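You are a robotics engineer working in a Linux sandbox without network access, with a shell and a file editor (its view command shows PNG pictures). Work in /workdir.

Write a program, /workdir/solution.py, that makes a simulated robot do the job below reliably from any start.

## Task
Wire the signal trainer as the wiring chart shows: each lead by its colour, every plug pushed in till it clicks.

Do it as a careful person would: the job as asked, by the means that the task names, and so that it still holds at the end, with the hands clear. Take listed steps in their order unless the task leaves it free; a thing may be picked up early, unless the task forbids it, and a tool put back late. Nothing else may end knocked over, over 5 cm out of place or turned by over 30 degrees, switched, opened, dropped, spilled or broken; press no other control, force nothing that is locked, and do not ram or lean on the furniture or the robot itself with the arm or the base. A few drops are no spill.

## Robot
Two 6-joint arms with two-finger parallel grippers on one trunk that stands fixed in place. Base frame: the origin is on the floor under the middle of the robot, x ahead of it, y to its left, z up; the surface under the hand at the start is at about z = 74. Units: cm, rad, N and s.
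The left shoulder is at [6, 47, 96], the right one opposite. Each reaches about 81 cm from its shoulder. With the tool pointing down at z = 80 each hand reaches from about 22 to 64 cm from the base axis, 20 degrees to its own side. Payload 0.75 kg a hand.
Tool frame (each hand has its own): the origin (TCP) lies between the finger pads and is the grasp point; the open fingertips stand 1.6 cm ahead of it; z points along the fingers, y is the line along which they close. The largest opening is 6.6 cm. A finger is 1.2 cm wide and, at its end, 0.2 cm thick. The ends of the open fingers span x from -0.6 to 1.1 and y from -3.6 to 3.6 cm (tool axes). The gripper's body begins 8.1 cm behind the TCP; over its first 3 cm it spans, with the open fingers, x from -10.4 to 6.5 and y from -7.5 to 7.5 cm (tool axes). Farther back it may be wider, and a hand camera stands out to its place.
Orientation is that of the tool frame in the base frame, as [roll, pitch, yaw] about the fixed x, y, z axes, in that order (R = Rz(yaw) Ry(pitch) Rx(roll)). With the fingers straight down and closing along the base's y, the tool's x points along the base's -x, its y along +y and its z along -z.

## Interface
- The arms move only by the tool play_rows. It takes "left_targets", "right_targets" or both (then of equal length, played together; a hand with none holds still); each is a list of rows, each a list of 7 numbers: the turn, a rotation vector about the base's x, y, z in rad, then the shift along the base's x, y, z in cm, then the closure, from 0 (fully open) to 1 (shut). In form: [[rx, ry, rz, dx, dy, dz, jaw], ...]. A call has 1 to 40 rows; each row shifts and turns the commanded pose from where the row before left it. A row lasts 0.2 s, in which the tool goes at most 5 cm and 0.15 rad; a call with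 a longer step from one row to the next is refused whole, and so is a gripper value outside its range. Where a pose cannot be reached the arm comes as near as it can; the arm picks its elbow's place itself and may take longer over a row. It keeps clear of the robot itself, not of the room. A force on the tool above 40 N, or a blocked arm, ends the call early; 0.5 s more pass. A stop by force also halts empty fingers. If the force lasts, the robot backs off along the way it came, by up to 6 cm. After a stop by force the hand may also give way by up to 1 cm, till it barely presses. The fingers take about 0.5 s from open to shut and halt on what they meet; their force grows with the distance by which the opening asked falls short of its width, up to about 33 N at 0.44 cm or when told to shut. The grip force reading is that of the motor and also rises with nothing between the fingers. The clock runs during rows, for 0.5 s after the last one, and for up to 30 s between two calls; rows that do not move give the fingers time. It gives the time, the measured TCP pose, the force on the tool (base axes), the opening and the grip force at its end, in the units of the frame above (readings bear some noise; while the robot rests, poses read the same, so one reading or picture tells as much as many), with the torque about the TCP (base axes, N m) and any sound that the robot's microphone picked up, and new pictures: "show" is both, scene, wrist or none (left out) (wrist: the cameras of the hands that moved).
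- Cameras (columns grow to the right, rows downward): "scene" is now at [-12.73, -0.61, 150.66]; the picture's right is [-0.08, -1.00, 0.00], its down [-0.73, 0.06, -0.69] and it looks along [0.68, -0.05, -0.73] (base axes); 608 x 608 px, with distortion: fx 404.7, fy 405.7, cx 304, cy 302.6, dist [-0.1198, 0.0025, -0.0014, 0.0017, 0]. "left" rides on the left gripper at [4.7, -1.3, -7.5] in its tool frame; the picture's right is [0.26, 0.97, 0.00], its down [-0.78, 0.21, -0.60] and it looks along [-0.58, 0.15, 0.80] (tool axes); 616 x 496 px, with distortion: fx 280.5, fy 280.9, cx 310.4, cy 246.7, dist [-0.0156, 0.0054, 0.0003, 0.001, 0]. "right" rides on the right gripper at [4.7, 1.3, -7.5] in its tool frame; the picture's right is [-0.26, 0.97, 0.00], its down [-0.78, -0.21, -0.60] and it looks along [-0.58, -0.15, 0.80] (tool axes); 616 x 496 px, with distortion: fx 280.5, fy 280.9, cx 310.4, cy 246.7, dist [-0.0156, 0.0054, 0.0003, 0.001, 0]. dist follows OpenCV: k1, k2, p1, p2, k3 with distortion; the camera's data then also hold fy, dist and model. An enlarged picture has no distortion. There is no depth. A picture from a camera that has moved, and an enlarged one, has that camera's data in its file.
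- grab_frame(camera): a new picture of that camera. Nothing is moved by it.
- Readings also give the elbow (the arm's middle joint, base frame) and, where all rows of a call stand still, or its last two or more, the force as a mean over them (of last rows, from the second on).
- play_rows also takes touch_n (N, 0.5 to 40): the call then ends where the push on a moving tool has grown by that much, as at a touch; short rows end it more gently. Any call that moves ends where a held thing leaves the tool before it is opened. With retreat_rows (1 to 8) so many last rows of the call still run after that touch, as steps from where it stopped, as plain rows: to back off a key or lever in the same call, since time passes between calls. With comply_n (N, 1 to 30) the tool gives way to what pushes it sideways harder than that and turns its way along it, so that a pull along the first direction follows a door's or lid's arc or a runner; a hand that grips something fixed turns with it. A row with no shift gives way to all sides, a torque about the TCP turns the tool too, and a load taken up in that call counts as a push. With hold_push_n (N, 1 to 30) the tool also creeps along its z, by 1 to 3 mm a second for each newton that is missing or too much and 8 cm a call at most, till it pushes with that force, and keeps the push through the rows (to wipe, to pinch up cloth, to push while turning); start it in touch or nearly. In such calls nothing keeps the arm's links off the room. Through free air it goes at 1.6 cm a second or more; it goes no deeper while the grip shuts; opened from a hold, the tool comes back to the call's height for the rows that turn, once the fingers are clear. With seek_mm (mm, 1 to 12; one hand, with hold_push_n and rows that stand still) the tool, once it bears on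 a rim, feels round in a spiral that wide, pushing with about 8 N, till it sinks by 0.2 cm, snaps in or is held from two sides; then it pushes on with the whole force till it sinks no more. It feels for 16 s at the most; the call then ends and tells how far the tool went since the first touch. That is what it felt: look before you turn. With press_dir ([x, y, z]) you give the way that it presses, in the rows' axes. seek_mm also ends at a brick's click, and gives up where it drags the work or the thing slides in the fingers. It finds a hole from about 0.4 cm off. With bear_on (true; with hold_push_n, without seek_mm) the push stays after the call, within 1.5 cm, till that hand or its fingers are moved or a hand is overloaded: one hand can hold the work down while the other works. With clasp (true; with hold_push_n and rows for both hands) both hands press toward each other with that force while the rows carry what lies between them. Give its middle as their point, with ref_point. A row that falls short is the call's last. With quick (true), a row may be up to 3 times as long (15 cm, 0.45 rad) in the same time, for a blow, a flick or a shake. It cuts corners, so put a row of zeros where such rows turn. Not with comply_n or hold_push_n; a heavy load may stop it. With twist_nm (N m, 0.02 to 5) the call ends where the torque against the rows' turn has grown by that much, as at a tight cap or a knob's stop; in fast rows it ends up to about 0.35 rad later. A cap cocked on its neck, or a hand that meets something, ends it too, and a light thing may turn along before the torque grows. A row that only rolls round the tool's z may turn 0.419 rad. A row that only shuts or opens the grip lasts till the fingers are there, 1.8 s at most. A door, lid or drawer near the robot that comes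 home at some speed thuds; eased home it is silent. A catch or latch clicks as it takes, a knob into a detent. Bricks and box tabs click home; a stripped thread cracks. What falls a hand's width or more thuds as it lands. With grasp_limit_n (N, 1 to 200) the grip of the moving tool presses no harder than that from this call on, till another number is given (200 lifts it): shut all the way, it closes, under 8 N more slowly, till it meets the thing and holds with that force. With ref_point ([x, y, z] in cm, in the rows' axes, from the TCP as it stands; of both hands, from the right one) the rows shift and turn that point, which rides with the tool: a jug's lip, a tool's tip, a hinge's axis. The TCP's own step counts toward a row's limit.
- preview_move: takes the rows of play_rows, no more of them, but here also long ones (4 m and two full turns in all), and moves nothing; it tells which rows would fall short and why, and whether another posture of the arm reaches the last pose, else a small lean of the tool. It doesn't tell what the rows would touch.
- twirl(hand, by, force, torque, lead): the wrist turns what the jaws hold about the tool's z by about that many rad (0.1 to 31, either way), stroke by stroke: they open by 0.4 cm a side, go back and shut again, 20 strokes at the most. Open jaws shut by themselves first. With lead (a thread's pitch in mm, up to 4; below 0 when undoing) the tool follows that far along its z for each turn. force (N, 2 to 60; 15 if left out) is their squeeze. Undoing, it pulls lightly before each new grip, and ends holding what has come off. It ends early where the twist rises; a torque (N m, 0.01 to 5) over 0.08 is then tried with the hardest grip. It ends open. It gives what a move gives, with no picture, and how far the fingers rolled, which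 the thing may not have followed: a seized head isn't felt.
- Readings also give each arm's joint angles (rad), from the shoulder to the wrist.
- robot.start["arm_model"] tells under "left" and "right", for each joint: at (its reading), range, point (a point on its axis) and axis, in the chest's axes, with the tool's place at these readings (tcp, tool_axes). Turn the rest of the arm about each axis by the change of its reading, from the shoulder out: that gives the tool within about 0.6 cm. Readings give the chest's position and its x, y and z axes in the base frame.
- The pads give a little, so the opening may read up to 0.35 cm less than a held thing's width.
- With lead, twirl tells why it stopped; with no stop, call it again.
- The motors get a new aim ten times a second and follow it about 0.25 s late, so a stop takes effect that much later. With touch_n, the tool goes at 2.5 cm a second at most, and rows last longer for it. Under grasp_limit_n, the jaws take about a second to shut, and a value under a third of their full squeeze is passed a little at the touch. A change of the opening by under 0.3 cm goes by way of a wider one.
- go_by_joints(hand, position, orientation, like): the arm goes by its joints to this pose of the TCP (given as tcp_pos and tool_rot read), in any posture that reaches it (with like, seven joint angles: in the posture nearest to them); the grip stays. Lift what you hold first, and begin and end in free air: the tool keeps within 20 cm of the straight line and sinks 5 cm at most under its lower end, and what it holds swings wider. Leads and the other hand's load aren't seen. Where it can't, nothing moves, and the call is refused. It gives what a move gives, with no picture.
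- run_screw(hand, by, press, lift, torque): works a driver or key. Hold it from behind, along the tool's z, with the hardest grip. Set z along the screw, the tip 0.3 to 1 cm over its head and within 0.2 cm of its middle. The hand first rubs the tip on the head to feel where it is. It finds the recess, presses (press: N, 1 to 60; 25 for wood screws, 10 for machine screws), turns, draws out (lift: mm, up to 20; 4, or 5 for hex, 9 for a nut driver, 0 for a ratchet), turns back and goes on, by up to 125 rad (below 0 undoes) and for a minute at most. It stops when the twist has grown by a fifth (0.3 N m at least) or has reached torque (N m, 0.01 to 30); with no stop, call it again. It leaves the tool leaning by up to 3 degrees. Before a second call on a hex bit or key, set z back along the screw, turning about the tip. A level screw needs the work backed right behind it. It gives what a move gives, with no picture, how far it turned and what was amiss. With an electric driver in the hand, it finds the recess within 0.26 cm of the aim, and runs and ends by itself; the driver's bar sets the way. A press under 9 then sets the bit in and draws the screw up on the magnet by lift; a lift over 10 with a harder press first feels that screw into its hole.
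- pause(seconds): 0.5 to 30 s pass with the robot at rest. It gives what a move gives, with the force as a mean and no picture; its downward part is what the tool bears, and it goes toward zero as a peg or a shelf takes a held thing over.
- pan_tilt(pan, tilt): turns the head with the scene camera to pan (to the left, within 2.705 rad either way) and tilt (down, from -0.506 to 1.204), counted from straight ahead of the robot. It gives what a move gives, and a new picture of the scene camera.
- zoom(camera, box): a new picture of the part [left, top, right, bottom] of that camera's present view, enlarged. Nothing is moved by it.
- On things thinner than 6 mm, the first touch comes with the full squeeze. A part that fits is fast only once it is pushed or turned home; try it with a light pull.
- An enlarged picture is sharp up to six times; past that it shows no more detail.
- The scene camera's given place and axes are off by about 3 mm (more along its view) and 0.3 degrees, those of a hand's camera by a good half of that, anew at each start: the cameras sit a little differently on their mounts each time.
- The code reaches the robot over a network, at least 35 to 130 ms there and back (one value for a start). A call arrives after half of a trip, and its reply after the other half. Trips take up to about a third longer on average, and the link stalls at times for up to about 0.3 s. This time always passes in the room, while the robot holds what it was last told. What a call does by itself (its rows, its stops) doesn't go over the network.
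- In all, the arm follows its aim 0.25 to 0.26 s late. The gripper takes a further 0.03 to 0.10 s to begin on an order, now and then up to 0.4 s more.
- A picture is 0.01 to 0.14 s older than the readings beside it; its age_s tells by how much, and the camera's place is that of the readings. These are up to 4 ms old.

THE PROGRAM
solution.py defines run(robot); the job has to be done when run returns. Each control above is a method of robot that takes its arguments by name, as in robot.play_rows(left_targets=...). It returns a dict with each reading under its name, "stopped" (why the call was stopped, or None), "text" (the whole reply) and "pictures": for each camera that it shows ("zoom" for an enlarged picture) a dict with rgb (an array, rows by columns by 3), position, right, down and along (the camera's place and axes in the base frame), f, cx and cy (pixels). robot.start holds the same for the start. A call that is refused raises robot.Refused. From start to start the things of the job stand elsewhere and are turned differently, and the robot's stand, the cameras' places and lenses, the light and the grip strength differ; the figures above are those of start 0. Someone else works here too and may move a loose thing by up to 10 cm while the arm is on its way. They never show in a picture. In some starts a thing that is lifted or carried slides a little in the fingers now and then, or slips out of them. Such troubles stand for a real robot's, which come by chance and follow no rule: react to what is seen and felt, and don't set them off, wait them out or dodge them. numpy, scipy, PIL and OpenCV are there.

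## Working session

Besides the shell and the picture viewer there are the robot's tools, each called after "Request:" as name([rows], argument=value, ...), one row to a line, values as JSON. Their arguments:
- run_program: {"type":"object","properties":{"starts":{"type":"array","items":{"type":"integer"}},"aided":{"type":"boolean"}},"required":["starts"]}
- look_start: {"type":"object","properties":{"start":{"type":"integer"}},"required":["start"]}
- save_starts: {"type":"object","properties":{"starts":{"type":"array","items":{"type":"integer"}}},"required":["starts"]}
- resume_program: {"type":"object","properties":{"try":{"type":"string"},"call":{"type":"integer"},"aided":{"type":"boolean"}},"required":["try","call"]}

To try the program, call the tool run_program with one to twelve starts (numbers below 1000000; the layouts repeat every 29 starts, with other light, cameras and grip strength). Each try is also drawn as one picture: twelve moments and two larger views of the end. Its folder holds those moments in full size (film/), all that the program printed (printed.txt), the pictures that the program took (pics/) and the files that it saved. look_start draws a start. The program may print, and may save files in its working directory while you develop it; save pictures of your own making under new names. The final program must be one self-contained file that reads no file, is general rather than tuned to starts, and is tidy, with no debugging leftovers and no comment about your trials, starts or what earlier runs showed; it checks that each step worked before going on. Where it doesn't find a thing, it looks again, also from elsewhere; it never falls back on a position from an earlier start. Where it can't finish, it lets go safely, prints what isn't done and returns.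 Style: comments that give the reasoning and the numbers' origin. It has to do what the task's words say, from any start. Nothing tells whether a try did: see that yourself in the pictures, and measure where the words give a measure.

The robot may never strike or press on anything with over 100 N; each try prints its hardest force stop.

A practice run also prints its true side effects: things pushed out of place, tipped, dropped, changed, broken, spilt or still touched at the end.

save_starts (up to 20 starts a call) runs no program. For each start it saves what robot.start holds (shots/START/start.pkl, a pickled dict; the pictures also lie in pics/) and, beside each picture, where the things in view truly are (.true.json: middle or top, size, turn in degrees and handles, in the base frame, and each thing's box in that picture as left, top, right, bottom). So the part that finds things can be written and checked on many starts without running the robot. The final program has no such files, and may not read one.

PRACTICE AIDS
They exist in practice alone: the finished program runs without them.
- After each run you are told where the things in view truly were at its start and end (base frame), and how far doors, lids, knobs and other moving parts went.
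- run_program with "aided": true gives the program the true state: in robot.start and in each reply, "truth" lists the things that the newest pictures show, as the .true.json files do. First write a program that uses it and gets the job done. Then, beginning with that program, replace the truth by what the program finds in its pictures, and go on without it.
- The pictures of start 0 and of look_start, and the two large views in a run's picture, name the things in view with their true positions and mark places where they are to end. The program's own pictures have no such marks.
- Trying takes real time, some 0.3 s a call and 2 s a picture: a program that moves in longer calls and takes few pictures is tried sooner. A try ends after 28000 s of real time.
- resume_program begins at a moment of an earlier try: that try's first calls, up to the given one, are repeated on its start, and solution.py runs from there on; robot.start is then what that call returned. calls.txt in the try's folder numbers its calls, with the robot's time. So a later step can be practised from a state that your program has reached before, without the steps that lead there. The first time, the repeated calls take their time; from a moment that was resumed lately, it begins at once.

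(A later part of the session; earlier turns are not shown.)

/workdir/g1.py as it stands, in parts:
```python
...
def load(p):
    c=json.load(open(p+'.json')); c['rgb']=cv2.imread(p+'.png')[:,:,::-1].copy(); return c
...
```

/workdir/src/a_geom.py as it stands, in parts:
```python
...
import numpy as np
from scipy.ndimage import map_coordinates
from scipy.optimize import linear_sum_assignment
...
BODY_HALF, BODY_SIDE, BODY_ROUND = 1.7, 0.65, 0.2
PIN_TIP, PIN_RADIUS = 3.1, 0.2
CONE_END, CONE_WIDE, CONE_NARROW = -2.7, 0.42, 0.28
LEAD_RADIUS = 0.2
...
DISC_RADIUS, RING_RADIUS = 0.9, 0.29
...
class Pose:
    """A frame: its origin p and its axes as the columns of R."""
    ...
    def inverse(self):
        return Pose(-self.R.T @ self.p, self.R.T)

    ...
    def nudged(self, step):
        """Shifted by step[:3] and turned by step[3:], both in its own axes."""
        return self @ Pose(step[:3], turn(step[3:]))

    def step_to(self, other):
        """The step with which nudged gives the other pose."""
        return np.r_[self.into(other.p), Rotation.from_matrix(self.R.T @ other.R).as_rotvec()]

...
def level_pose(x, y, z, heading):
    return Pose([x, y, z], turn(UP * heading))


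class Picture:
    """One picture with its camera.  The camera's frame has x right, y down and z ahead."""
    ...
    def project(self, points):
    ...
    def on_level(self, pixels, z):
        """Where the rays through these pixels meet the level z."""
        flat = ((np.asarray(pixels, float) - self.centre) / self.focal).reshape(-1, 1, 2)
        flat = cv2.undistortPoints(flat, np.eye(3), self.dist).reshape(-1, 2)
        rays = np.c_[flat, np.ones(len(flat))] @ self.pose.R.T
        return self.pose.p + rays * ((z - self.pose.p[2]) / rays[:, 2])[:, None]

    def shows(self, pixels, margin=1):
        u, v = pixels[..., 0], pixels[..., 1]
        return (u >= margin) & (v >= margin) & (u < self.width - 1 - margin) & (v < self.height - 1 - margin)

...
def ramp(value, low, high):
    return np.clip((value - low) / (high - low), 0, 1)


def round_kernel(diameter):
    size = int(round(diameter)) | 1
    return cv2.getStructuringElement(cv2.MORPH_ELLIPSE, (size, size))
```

View /tmp/a.png

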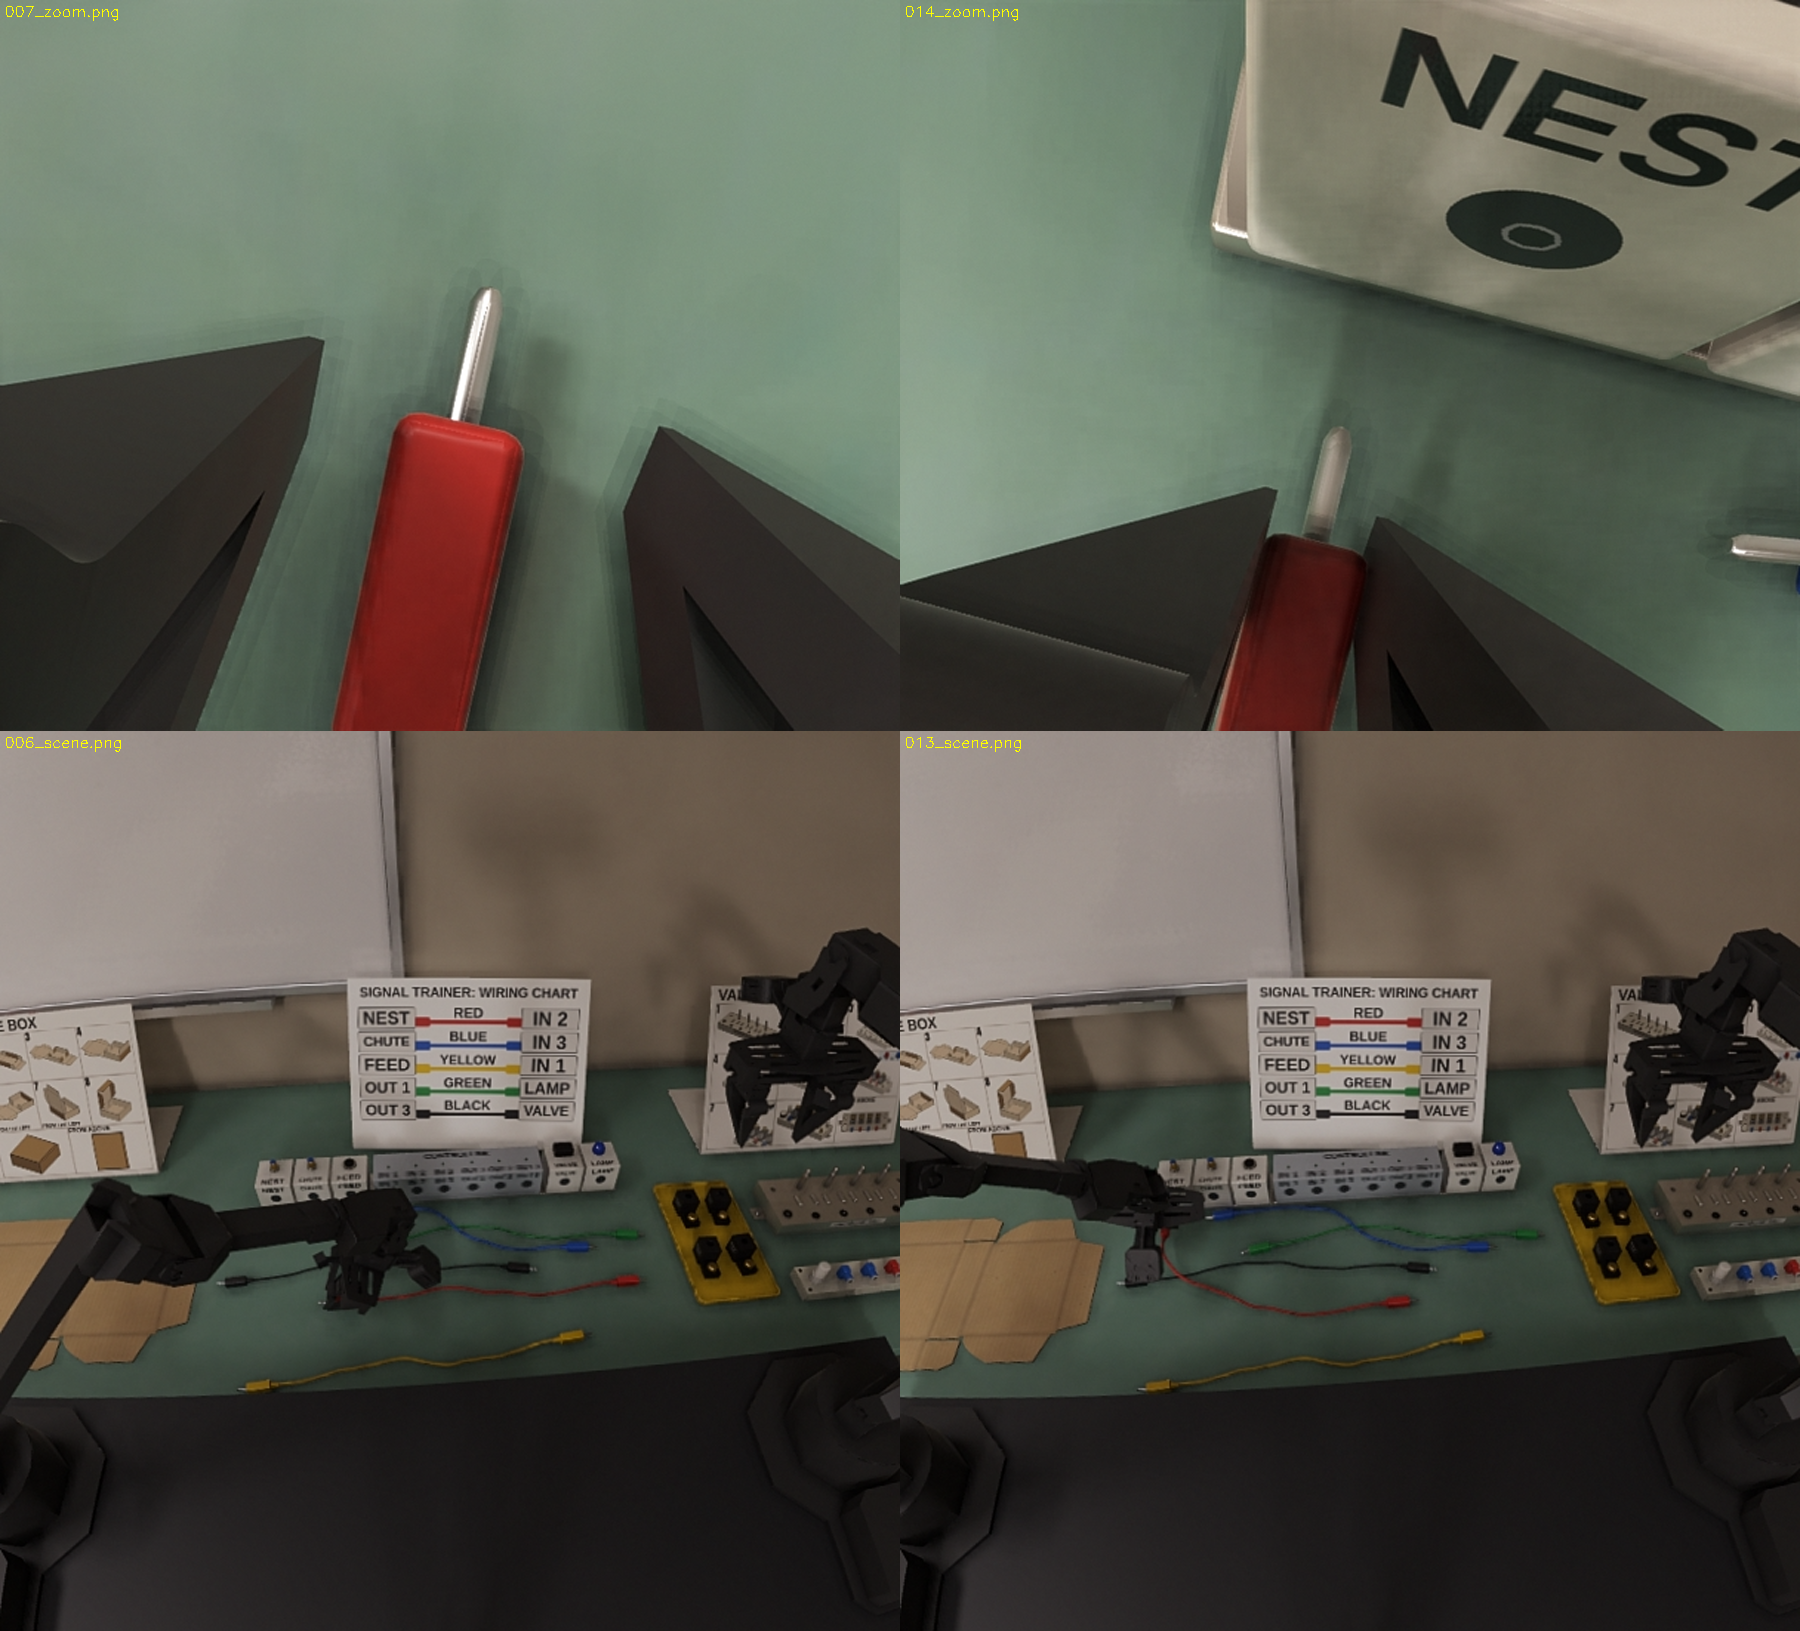

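```bash
cd /workdir && cat > src/b_shape.py <<'EOF'


# ---------------------------------------------------------------- shapes and their outlines

def turned_part(profile):
    """Points on a part that is round about x, from its (x, radius) stations."""
    angles = np.linspace(0, 2 * np.pi, 48, endpoint=False)
    return np.array([[x, r * np.cos(a), r * np.sin(a)] for x, r in profile for a in angles])


def rounded_bar(half, radius):
    """Points on the eight rounded corners of a bar."""
    steps = np.linspace(0, np.pi / 2, 6)
    corner = np.array([[np.sin(a), np.cos(a) * np.cos(b), np.cos(a) * np.sin(b)] for a in steps for b in steps])
    signs = np.array(list(itertools.product((-1, 1), repeat=3)))
    return (signs[:, None] * (np.array(half) - radius + radius * corner)).reshape(-1, 3)


# Every part is convex, so its outline in a picture is the hull of its points.
BODY = rounded_bar((BODY_HALF, BODY_SIDE, BODY_SIDE), BODY_ROUND)
CONE = turned_part([(-BODY_HALF, CONE_WIDE), (CONE_END, CONE_NARROW)])
PIN = turned_part([(BODY_HALF, PIN_RADIUS), (PIN_TIP - PIN_TAPER, PIN_RADIUS), (PIN_TIP, PIN_POINT)])
STUB = turned_part([(CONE_END, LEAD_RADIUS), (CONE_END - 1.2, LEAD_RADIUS)])
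DISC = turned_part([(0, DISC_RADIUS)])


def finger(side, opening):
    """Corners of one finger in the tool's frame, as two convex pieces."""
    return [(piece + [0, opening / 2, 0]) * [1, side, 1] for piece in FINGER]


def polygon(picture, pose, part):
    return cv2.convexHull(picture.project(pose.out(part)).astype(np.float32))[:, 0]


def paint(shape, polygons):
    mask = np.zeros(shape, np.uint8)
    for corners in polygons:
        cv2.fillConvexPoly(mask, np.round(corners * 16).astype(np.int32), 1, shift=4)
    return mask


def outline(picture, pose, part, spacing=3.0):
    """Points of a part along its outline, about so many pixels apart, and the outward normals."""
    pixels = picture.project(pose.out(part))
    order = cv2.convexHull(pixels.astype(np.float32), returnPoints=False)[:, 0]
    order = np.r_[order, order[0]]
    edges = np.diff(pixels[order], axis=0)
    lengths = np.maximum(np.linalg.norm(edges, axis=1), 1e-6)
    ends = np.cumsum(lengths)
    along = np.arange(spacing / 2, ends[-1], max(spacing, ends[-1] / 300))
    edge = np.searchsorted(ends, along)
    left = ((ends[edge] - along) / lengths[edge])[:, None]
    points = left * part[order[edge]] + (1 - left) * part[order[edge + 1]]
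    normals = edges[edge, ::-1] * [1, -1] / lengths[edge, None]
    return points, normals


def profiles(image, pixels, normals, steps):
    grid = (pixels[:, None] + normals[:, None] * steps[:, None]).astype(np.float32)
    return cv2.remap(image.astype(np.float32), grid, None, cv2.INTER_LINEAR, borderMode=cv2.BORDER_REPLICATE)


def strongest(response, steps):
    """For each row: where its peak lies, to a fraction of a step, and how high it is."""
    rows = np.arange(len(response))
    best = np.argmax(response[:, 1:-1], axis=1) + 1
    before, peak, after = (response[rows, best + k] for k in (-1, 0, 1))
    bend = np.minimum(before - 2 * peak + after, -1e-6)
    shift = np.clip((before - after) / (2 * bend), -1, 1)
    return steps[best] + shift * (steps[1] - steps[0]), peak


def likeness_edges(likeness, pixels, normals, reach):
    """How far along each normal the likeness falls from the thing's to the background's."""
    steps = np.linspace(-1.5, 1.5, 49) * reach
    slope = -gaussian_filter1d(profiles(likeness, pixels, normals, steps), 2.5, axis=1, order=1) * 6.3
    offset, height = strongest(slope * np.exp(-0.25 * (steps / reach) ** 2), steps)
    return offset, ramp(height, 0.15, 0.5)


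def colour_edges(rgb, pixels, normals, reach):
    """How far along each normal the colour changes most.  This has no bias to either side."""
    steps = np.arange(-2 * reach, 2 * reach + 0.1, 0.5)
    slope = gaussian_filter1d(profiles(rgb, pixels, normals, steps), 1.5, axis=1, order=1)
    offset, height = strongest(np.linalg.norm(slope, axis=2) * np.exp(-0.5 * (steps / reach) ** 2), steps)
    return offset, ramp(height, 1.0, 5.0)


def fit_pose(picture, pose, points, normals, offsets, weights, noise, belief):
    """Move a pose so that its points meet the edges found; belief is (pose, spread of each step)."""
    targets = picture.project(pose.out(points)) + normals * offsets[:, None]

    def misses(trial):
        return np.sum((picture.project(trial.out(points)) - targets) * normals, axis=1)

    for wider in (3, 2, 1, 1):
        miss = misses(pose)
        slopes = np.array([misses(pose.nudged(step)) - miss for step in np.eye(6) * 1e-4]).T / 1e-4
        # Cauchy weights shed the points that found another thing's edge.  Neighbouring points
        # share their errors, so eight of them count as one.
        weight = weights / (1 + (miss / (wider * noise)) ** 2) / noise ** 2 / 8
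        stiffness = 1 / np.square(belief[1])
        step = np.linalg.solve(slopes.T @ (slopes * weight[:, None]) + np.diag(stiffness),
                               stiffness * pose.step_to(belief[0]) - slopes.T @ (weight * miss))
        pose = pose.nudged(step)
    return pose, misses(pose)
EOF
python3 - <<'EOF'
import re
s=open('/workdir/src/a_geom.py').read()
s=s.replace("from scipy.ndimage import map_coordinates","from scipy.ndimage import gaussian_filter1d")
s=s.replace("PIN_TIP, PIN_RADIUS = 3.1, 0.2","PIN_TIP, PIN_RADIUS, PIN_TAPER, PIN_POINT = 3.1, 0.17, 0.25, 0.08")
open('/workdir/src/a_geom.py','w').write(s)
EOF
cat > build.py <<'EOF'
import glob,sys
src=''.join(open(f).read() for f in sorted(glob.glob('/workdir/src/[a-z]_*.py')))
open('/workdir/lib.py','w').write(src)
if len(sys.argv)>1:
    extra=open(sys.argv[1]).read() if sys.argv[1]!='final' else ''
    open('/workdir/solution.py','w').write(src+extra)
EOF
python3 build.py && cat > t1.py <<'EOF'
from lib import *
import pickle
np.set_printoptions(precision=3,suppress=True,linewidth=200)
log=pickle.load(open('runs/009_start0/log.pkl','rb'))
def tool(r,h='left'): return Pose(r[h+'_tcp_pos'],Rotation.from_euler('xyz',r[h+'_tool_rot']).as_matrix())
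def red(rgb):
    f=rgb.astype(np.float32); return ramp((f[...,0]-f[...,1:].max(-1))/(f[...,0]+10),0.1,0.45)
out=[]
for i,(key,c) in {4:('left',[35.5,12.0,73.6]),6:('left',[35.4,12,74.8]),5:('zoom',[35.5,12.0,73.6])}.items():
    r=log[i][2]; pic=Picture(r['pictures'][key]); L=red(pic.rgb)
    ys,xs=np.nonzero(cv2.morphologyEx((L>.5).astype(np.uint8),cv2.MORPH_OPEN,round_kernel(pic.focal[0]/12)))
    c=pic.on_level([[xs.mean(),ys.mean()]],74.8)[0]
    pose=level_pose(*c,np.pi/2); bel=(pose,[2,2,2,.05,.1,.2]); sc=pic.focal[0]/10
    for reach in (.6,.3,.15,.1):
        P,N=outline(pic,pose,BODY,2); px=pic.project(pose.out(P))
        o,w=likeness_edges(L,px,N,reach*sc); pose,m=fit_pose(pic,pose,P,N,o,w*pic.shows(px),reach*sc/3,bel)
    for k in range(2):
        P,N=outline(pic,pose,BODY,2); px=pic.project(pose.out(P))
        o,w=colour_edges(pic.rgb,px,N,2); pose,m=fit_pose(pic,pose,P,N,o,w*pic.shows(px),.4,bel)
    print(i,pose.p,np.degrees(Rotation.from_matrix(pose.R).as_euler('xyz')),np.median(abs(m)))
    k=900/pic.focal[0]*2; cen=pic.project(pose.p)
    M=np.array([[k,0,300-k*cen[0]],[0,k,550-k*cen[1]]]); im=cv2.warpAffine(pic.rgb[...,::-1],M,(600,1200),flags=cv2.INTER_CUBIC)
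    for part in (BODY,CONE,PIN,STUB):
        P,N=outline(pic,pose,part,8/k); px=pic.project(pose.out(P))@M[:,:2].T+M[:,2]
        for p in px: cv2.circle(im,tuple(np.round(p).astype(int)),1,(255,255,0),-1)
    out.append(im)
cv2.imwrite('/tmp/a.png',np.hstack(out))
EOF
python3 t1.py
```

```text
4 [35.468 11.191 74.199] [-1.183  2.323 91.029] 0.08235227278211467
6 [35.318 11.321 74.246] [-2.9    3.306 90.929] 0.10968429016935327
5 [35.485 11.211 74.302] [-1.258  2.387 90.797] 0.06721904256016635
```

View /tmp/a.png

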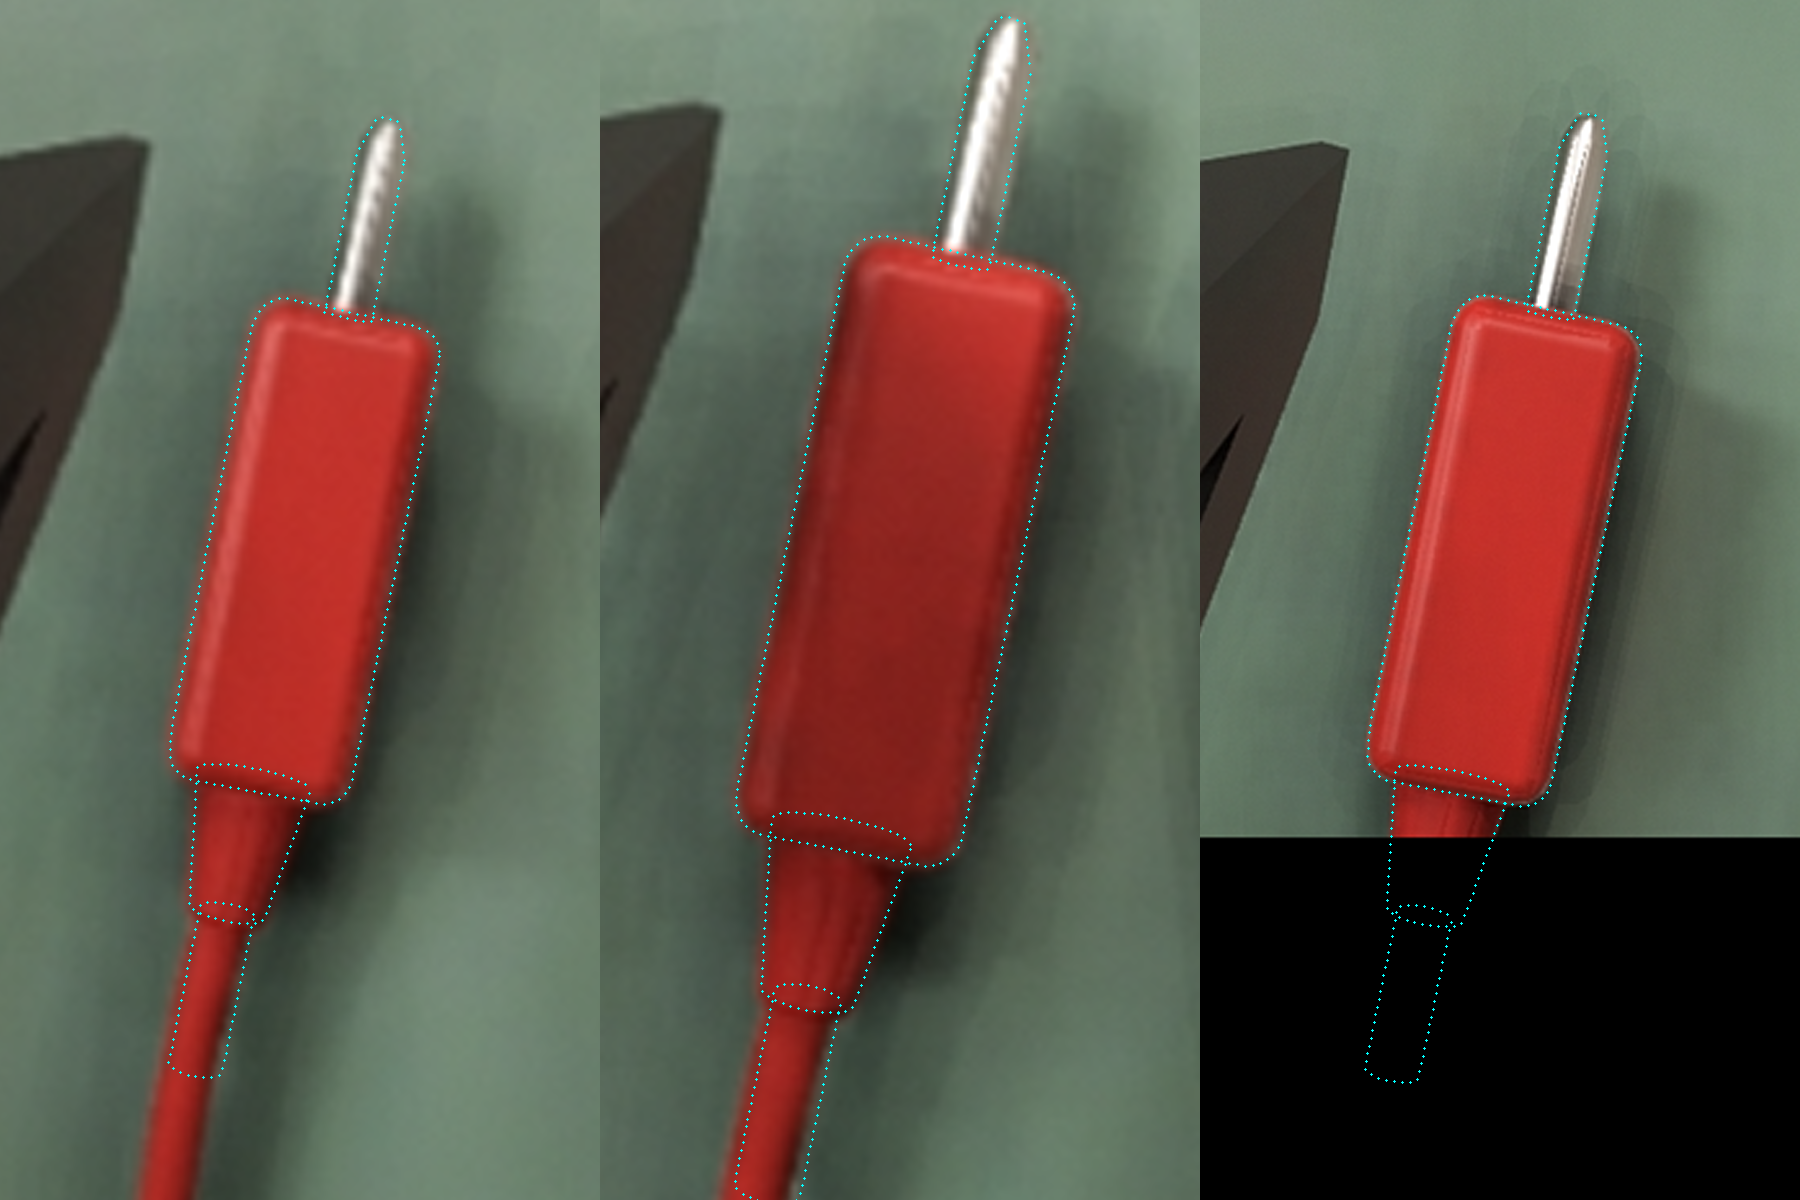

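```bash
cd /workdir && cat > t2.py <<'EOF'
from lib import *
import pickle
log=pickle.load(open('runs/007_start1/log.pkl','rb'))
out=[]
for i in (1,9,10,11,12):
    r=log[i][2]; print(i,r['left_opening'],r['right_opening'])
for i in (1,9,11):
    r=log[i][2]; im=r['pictures']['left']['rgb'][...,::-1].astype(np.float32)
    im=(255*(im/255)**0.5).astype(np.uint8)[100:]
    im=cv2.resize(im,None,fx=1.6,fy=1.6,interpolation=cv2.INTER_CUBIC)
    for x in range(0,616,50): cv2.line(im,(int(x*1.6),0),(int(x*1.6),10),(0,0,255)); cv2.putText(im,str(x),(int(x*1.6),22),0,.4,(0,0,255))
    for y in range(100,496,50): cv2.putText(im,'-'+str(y),(0,int((y-100)*1.6)+4),0,.4,(0,0,255))
    for x in range(0,616,50):
        for y in range(100,496,50): cv2.circle(im,(int(x*1.6),int((y-100)*1.6)),1,(0,255,255),-1)
    out.append(im)
out.append(out[0]*0)
cv2.imwrite('/tmp/a.png',np.vstack([np.hstack(out[:2]),np.hstack(out[2:])]))
EOF
python3 t2.py
```

```text
1 6.63 6.6
9 6.63 6.6
10 3.34 3.3
11 1.31 1.32
12 0.0 0.0
```

View /tmp/a.png

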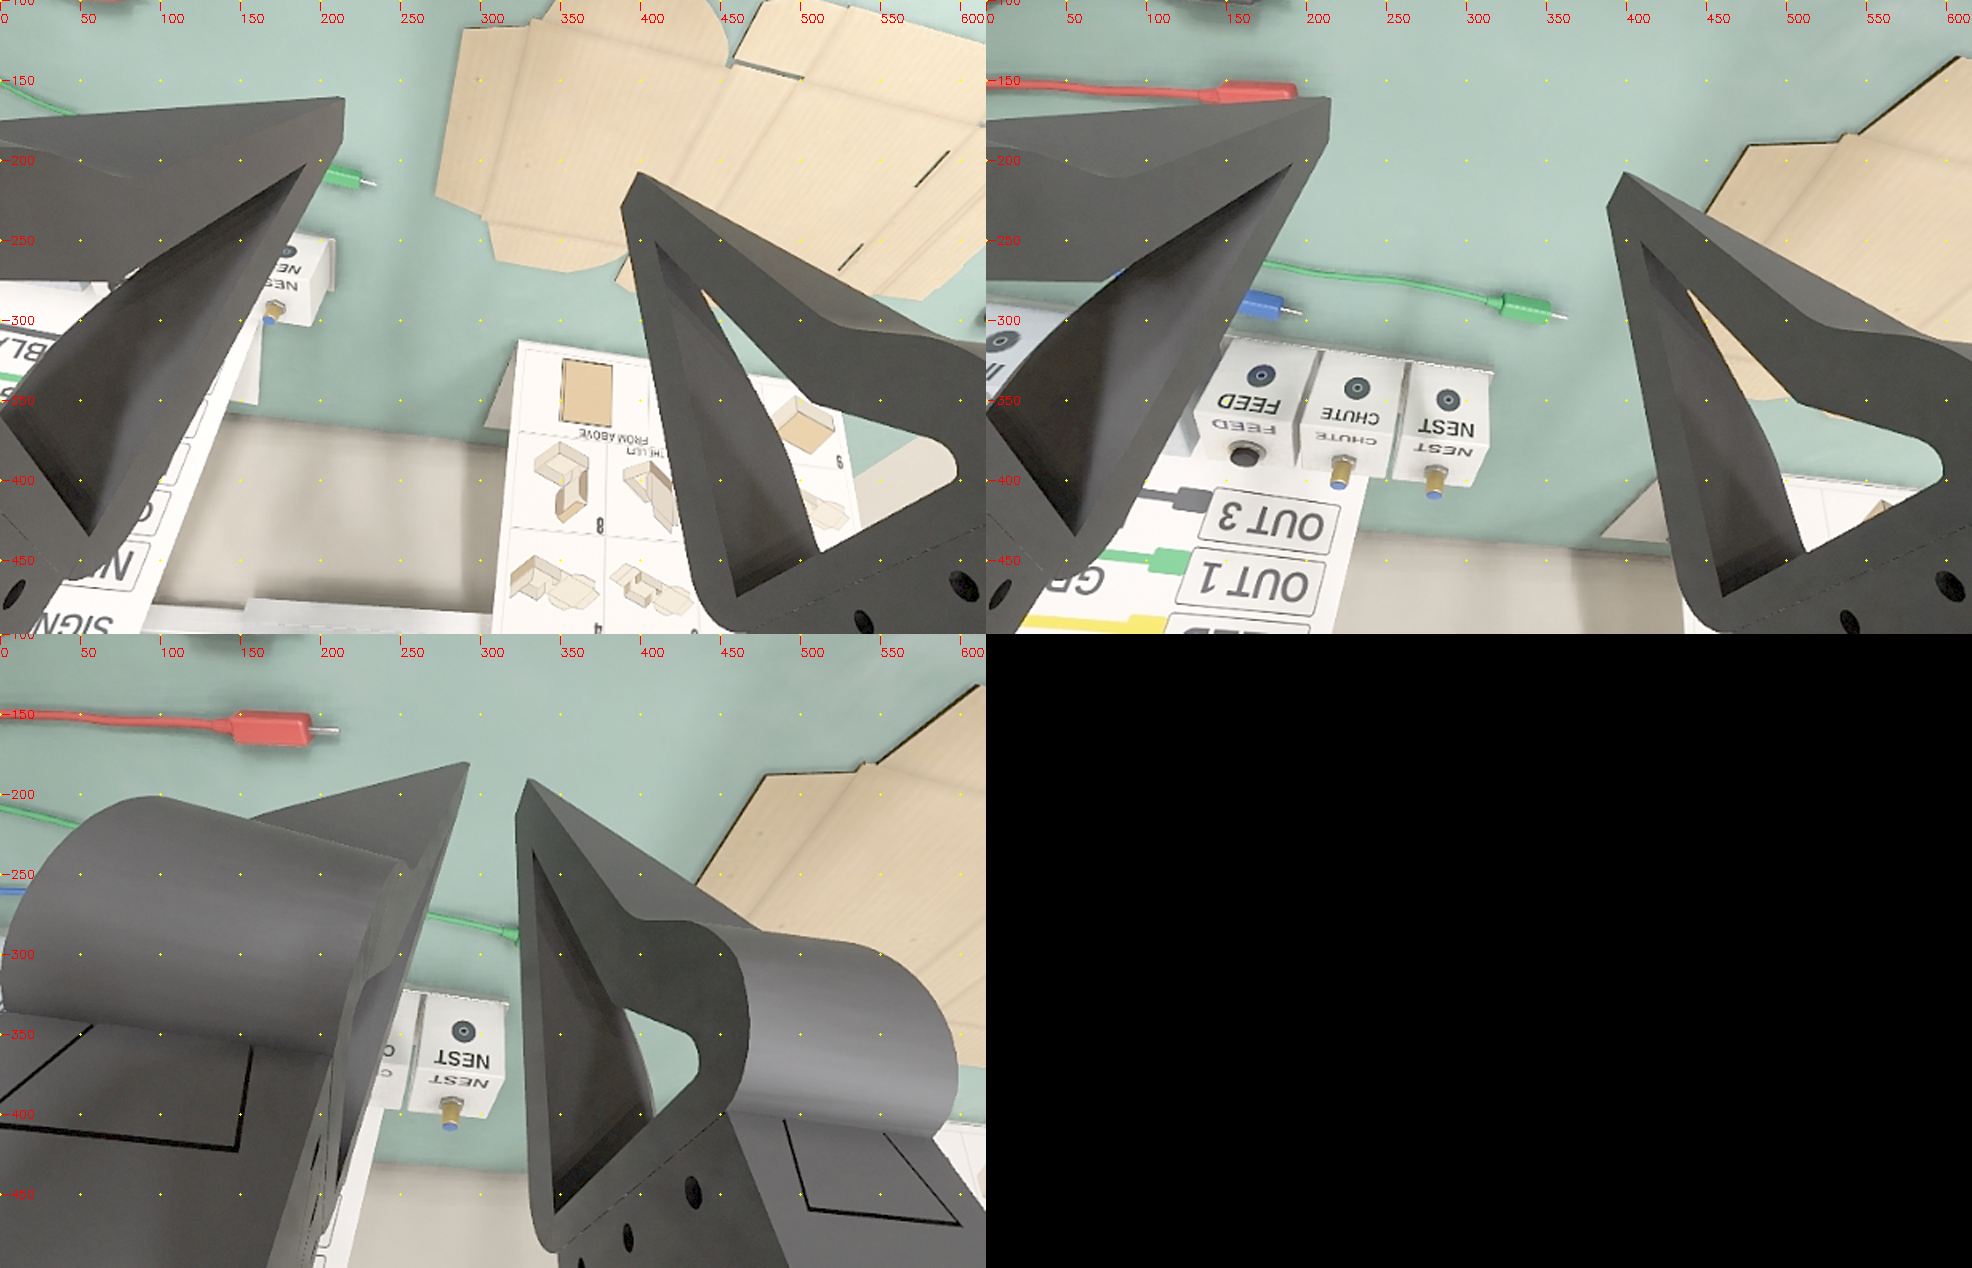

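```bash
cd /workdir && cat > t3.py <<'EOF'
from lib import *
import pickle
np.set_printoptions(precision=2,suppress=True,linewidth=200)
log=pickle.load(open('runs/007_start1/log.pkl','rb'))
def tool(r,h='left'): return Pose(r[h+'_tcp_pos'],Rotation.from_euler('xyz',r[h+'_tool_rot']).as_matrix())
def ray(i,px):
    r=log[i][2]; pic=Picture(r['pictures']['left']); c=tool(r).inverse()@pic.pose
    f=cv2.undistortPoints(((np.array(px,float)-pic.centre)/pic.focal).reshape(1,1,2),np.eye(3),pic.dist).ravel()
    return c.p,c.R@np.r_[f,1]
def ony(i,px,y):
    p,d=ray(i,px); return p+d*(y-p[1])/d[1]
for px in [(399,207),(388,229),(435,470),(520,303),(560,310),(610,470)]: print('R',px,ony(9,px,3.315))
for px in [(215,162),(214,189),(75,440),(75,210)]: print('L',px,ony(9,px,-3.315))
for px in [(330,190),(322,215),(335,480),(400,277),(440,280),(467,340),(453,398)]: print('R',px,ony(11,px,.655))
def onx(i,px,z):
    p,d=ray(i,px); return p+d*(z-p[2])/d[2]
for z in (-3,-4,-4.5,-5): print(z,onx(11,(95,201),z),onx(11,(250,241),z),onx(11,(530,292),z),onx(11,(440,280),z),onx(11,(155,216),z),onx(11,(475,285),z))
EOF
python3 t3.py
```

```text
R (399, 207) [0.61 3.31 1.93]
R (388, 229) [-0.41  3.31  1.92]
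R (435, 470) [-1.9   3.31 -5.5 ]
R (520, 303) [ 2.02  3.31 -4.1 ]
R (560, 310) [ 2.46  3.31 -4.63]
R (610, 470) [ 1.6   3.31 -6.39]
L (215, 162) [ 1.   -3.31  1.03]
L (214, 189) [ 0.02 -3.31  1.13]
L (75, 440) [-0.53 -3.31 -5.95]
L (75, 210) [ 2.65 -3.31 -4.85]
R (330, 190) [0.49 0.66 2.23]
R (322, 215) [-0.59  0.65  2.17]
R (335, 480) [-0.84  0.66 -6.09]
R (400, 277) [ 2.47  0.66 -4.6 ]
R (440, 280) [ 3.07  0.66 -5.27]
R (467, 340) [ 3.02  0.66 -5.99]
R (453, 398) [ 2.57  0.66 -6.29]
-3 [ 1.51 -4.38 -3.  ] [ 1.34 -1.57 -3.  ] [ 1.54  4.8  -3.  ] [ 1.35  2.6  -3.  ] [ 1.46 -3.35 -3.  ] [ 1.42  3.44 -3.  ]
-4 [ 2.23 -3.68 -4.  ] [ 2.1 -1.5 -4. ] [ 2.26  3.45 -4.  ] [ 2.11  1.74 -4.  ] [ 2.19 -2.88 -4.  ] [ 2.16  2.4  -4.  ]
-4.5 [ 2.59 -3.33 -4.5 ] [ 2.48 -1.46 -4.5 ] [ 2.61  2.78 -4.5 ] [ 2.49  1.31 -4.5 ] [ 2.56 -2.65 -4.5 ] [ 2.53  1.87 -4.5 ]
-5 [ 2.95 -2.98 -5.  ] [ 2.86 -1.43 -5.  ] [ 2.97  2.1  -5.  ] [ 2.86  0.88 -5.  ] [ 2.92 -2.41 -5.  ] [ 2.9   1.35 -5.  ]
```

```bash
cd /workdir && python3 - <<'EOF'
import pickle,numpy as np
np.set_printoptions(precision=3,suppress=True,linewidth=200)
for s in (0,5):
    st=pickle.load(open(f'shots/{s}/start.pkl','rb'))
    m=st['arm_model']['right']; print(np.array(m['point']),m['tcp'],st['chest position'],st['right_elbow'])
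    p=np.array(m['point']); print(np.linalg.norm(p[3]-p[1]),np.linalg.norm(p[5]-p[3]),np.linalg.norm(np.array(m['tcp'])-p[5]))
log=pickle.load(open('runs/009_start0/log.pkl','rb'))
print(log[5][0],[k for k in log[5][2]]); print(log[5][2]['text'])
print([k for k in log[6][2]]); print(log[6][2]['text'])
for n,k,r in pickle.load(open('runs/007_start1/log.pkl','rb'))[:10]: print(n,{a:b for a,b in k.items() if 'targets' not in a})
EOF
```

```text
[[  6.   -47.    -4.8 ]
 [  6.   -47.     0.  ]
 [  6.   -47.     0.  ]
 [ 11.89 -39.95  29.17]
 [ 24.6  -24.75  31.92]
 [ 30.95 -17.15  33.29]
 [ 30.83 -17.29  22.82]] [30.73, -17.41, 13.32] [0.0, -0.02, 95.99] [12.15, -39.78, 125.18]
30.58240507219797 30.001633288872792 19.97290414536654
[[  6.   -47.    -4.8 ]
 [  6.   -47.     0.  ]
 [  6.   -47.     0.  ]
 [ 12.65 -35.29  27.46]
 [ 22.45 -18.03  29.9 ]
 [ 27.35  -9.4   31.12]
 [ 27.25  -9.56  20.64]] [27.17, -9.71, 11.14] [-0.01, -0.02, 95.99] [12.36, -35.46, 123.5]
30.584280275984916 29.99629477118799 19.983215456977888
zoom ['stopped', 'text', '2.49 times; it has an f, cx and cy of its own', 'truth', 'pictures']
2.49 times; it has an f, cx and cy of its own
['stopped', 'text', 'time_s', 'left_tcp_pos', 'left_tool_rot', 'left_ft_force', 'left_wrist_torque', 'left_opening', 'left_gripper_force', 'left_joint angles', 'left_elbow', 'right_tcp_pos', 'right_tool_rot', 'right_ft_force', 'right_wrist_torque', 'right_opening', 'right_gripper_force', 'right_joint angles', 'right_elbow', "left joints allow a turn about the tool's z of", 'chest position', 'chest axes', 'head pan, tilt', 'stopped in row 10 (left hand)', 'truth', 'pictures']
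time_s: 9.4
left_tcp_pos: [35.35, 11.96, 75.81]
left_tool_rot: [-3.134, -0.504, 1.573]
left_ft_force: [-3.6, 5.6, -1.4]
left_wrist_torque: [-0.16, -0.14, -0.07]
left_opening: 3.3
left_gripper_force: 0.0
left_joint angles: [0.988, 0.944, 0.0, 1.166, -0.265, 1.47, -0.494]
left_elbow: [21.24, 23.73, 108.94]
right_tcp_pos: [30.88, -38.4, 109.31]
right_tool_rot: [-3.138, -0.017, -3.138]
right_ft_force: [1.2, 1.8, 0.7]
right_wrist_torque: [-0.1, 0.22, -0.01]
right_opening: 6.63
right_gripper_force: 0.1
right_joint angles: [0.332, -0.3, 0.0, 1.775, 0.003, 1.684, 0.328]
right_elbow: [2.95, -48.09, 126.36]
left joints allow a turn about the tool's z of: [2.443, -3.491]
chest position: [0.0, -0.02, 95.99]
chest axes: [[1.0, 0.0, 0.0], [0.0, 1.0, 0.0], [0.0, 0.0, 1.0]]
head pan, tilt: [-0.077, 0.817]
stopped in row 10 (left hand): the force on the tool changed by as much as was asked; the commanded pose now lies on the row's line, as far along as the tool got
start {}
play_rows {'show': 'wrist'}
pan_tilt {'pan': 0.0, 'tilt': 0.85}
zoom {'camera': 'scene', 'box': [335, 263, 445, 303]}
zoom {'camera': 'scene', 'box': [247, 263, 359, 303]}
zoom {'camera': 'scene', 'box': [161, 263, 271, 303]}
zoom {'camera': 'scene', 'box': [213, 165, 393, 260]}
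zoom {'camera': 'scene', 'box': [288, 300, 540, 433]}
zoom {'camera': 'scene', 'box': [66, 300, 318, 433]}
play_rows {'show': 'wrist'}
```

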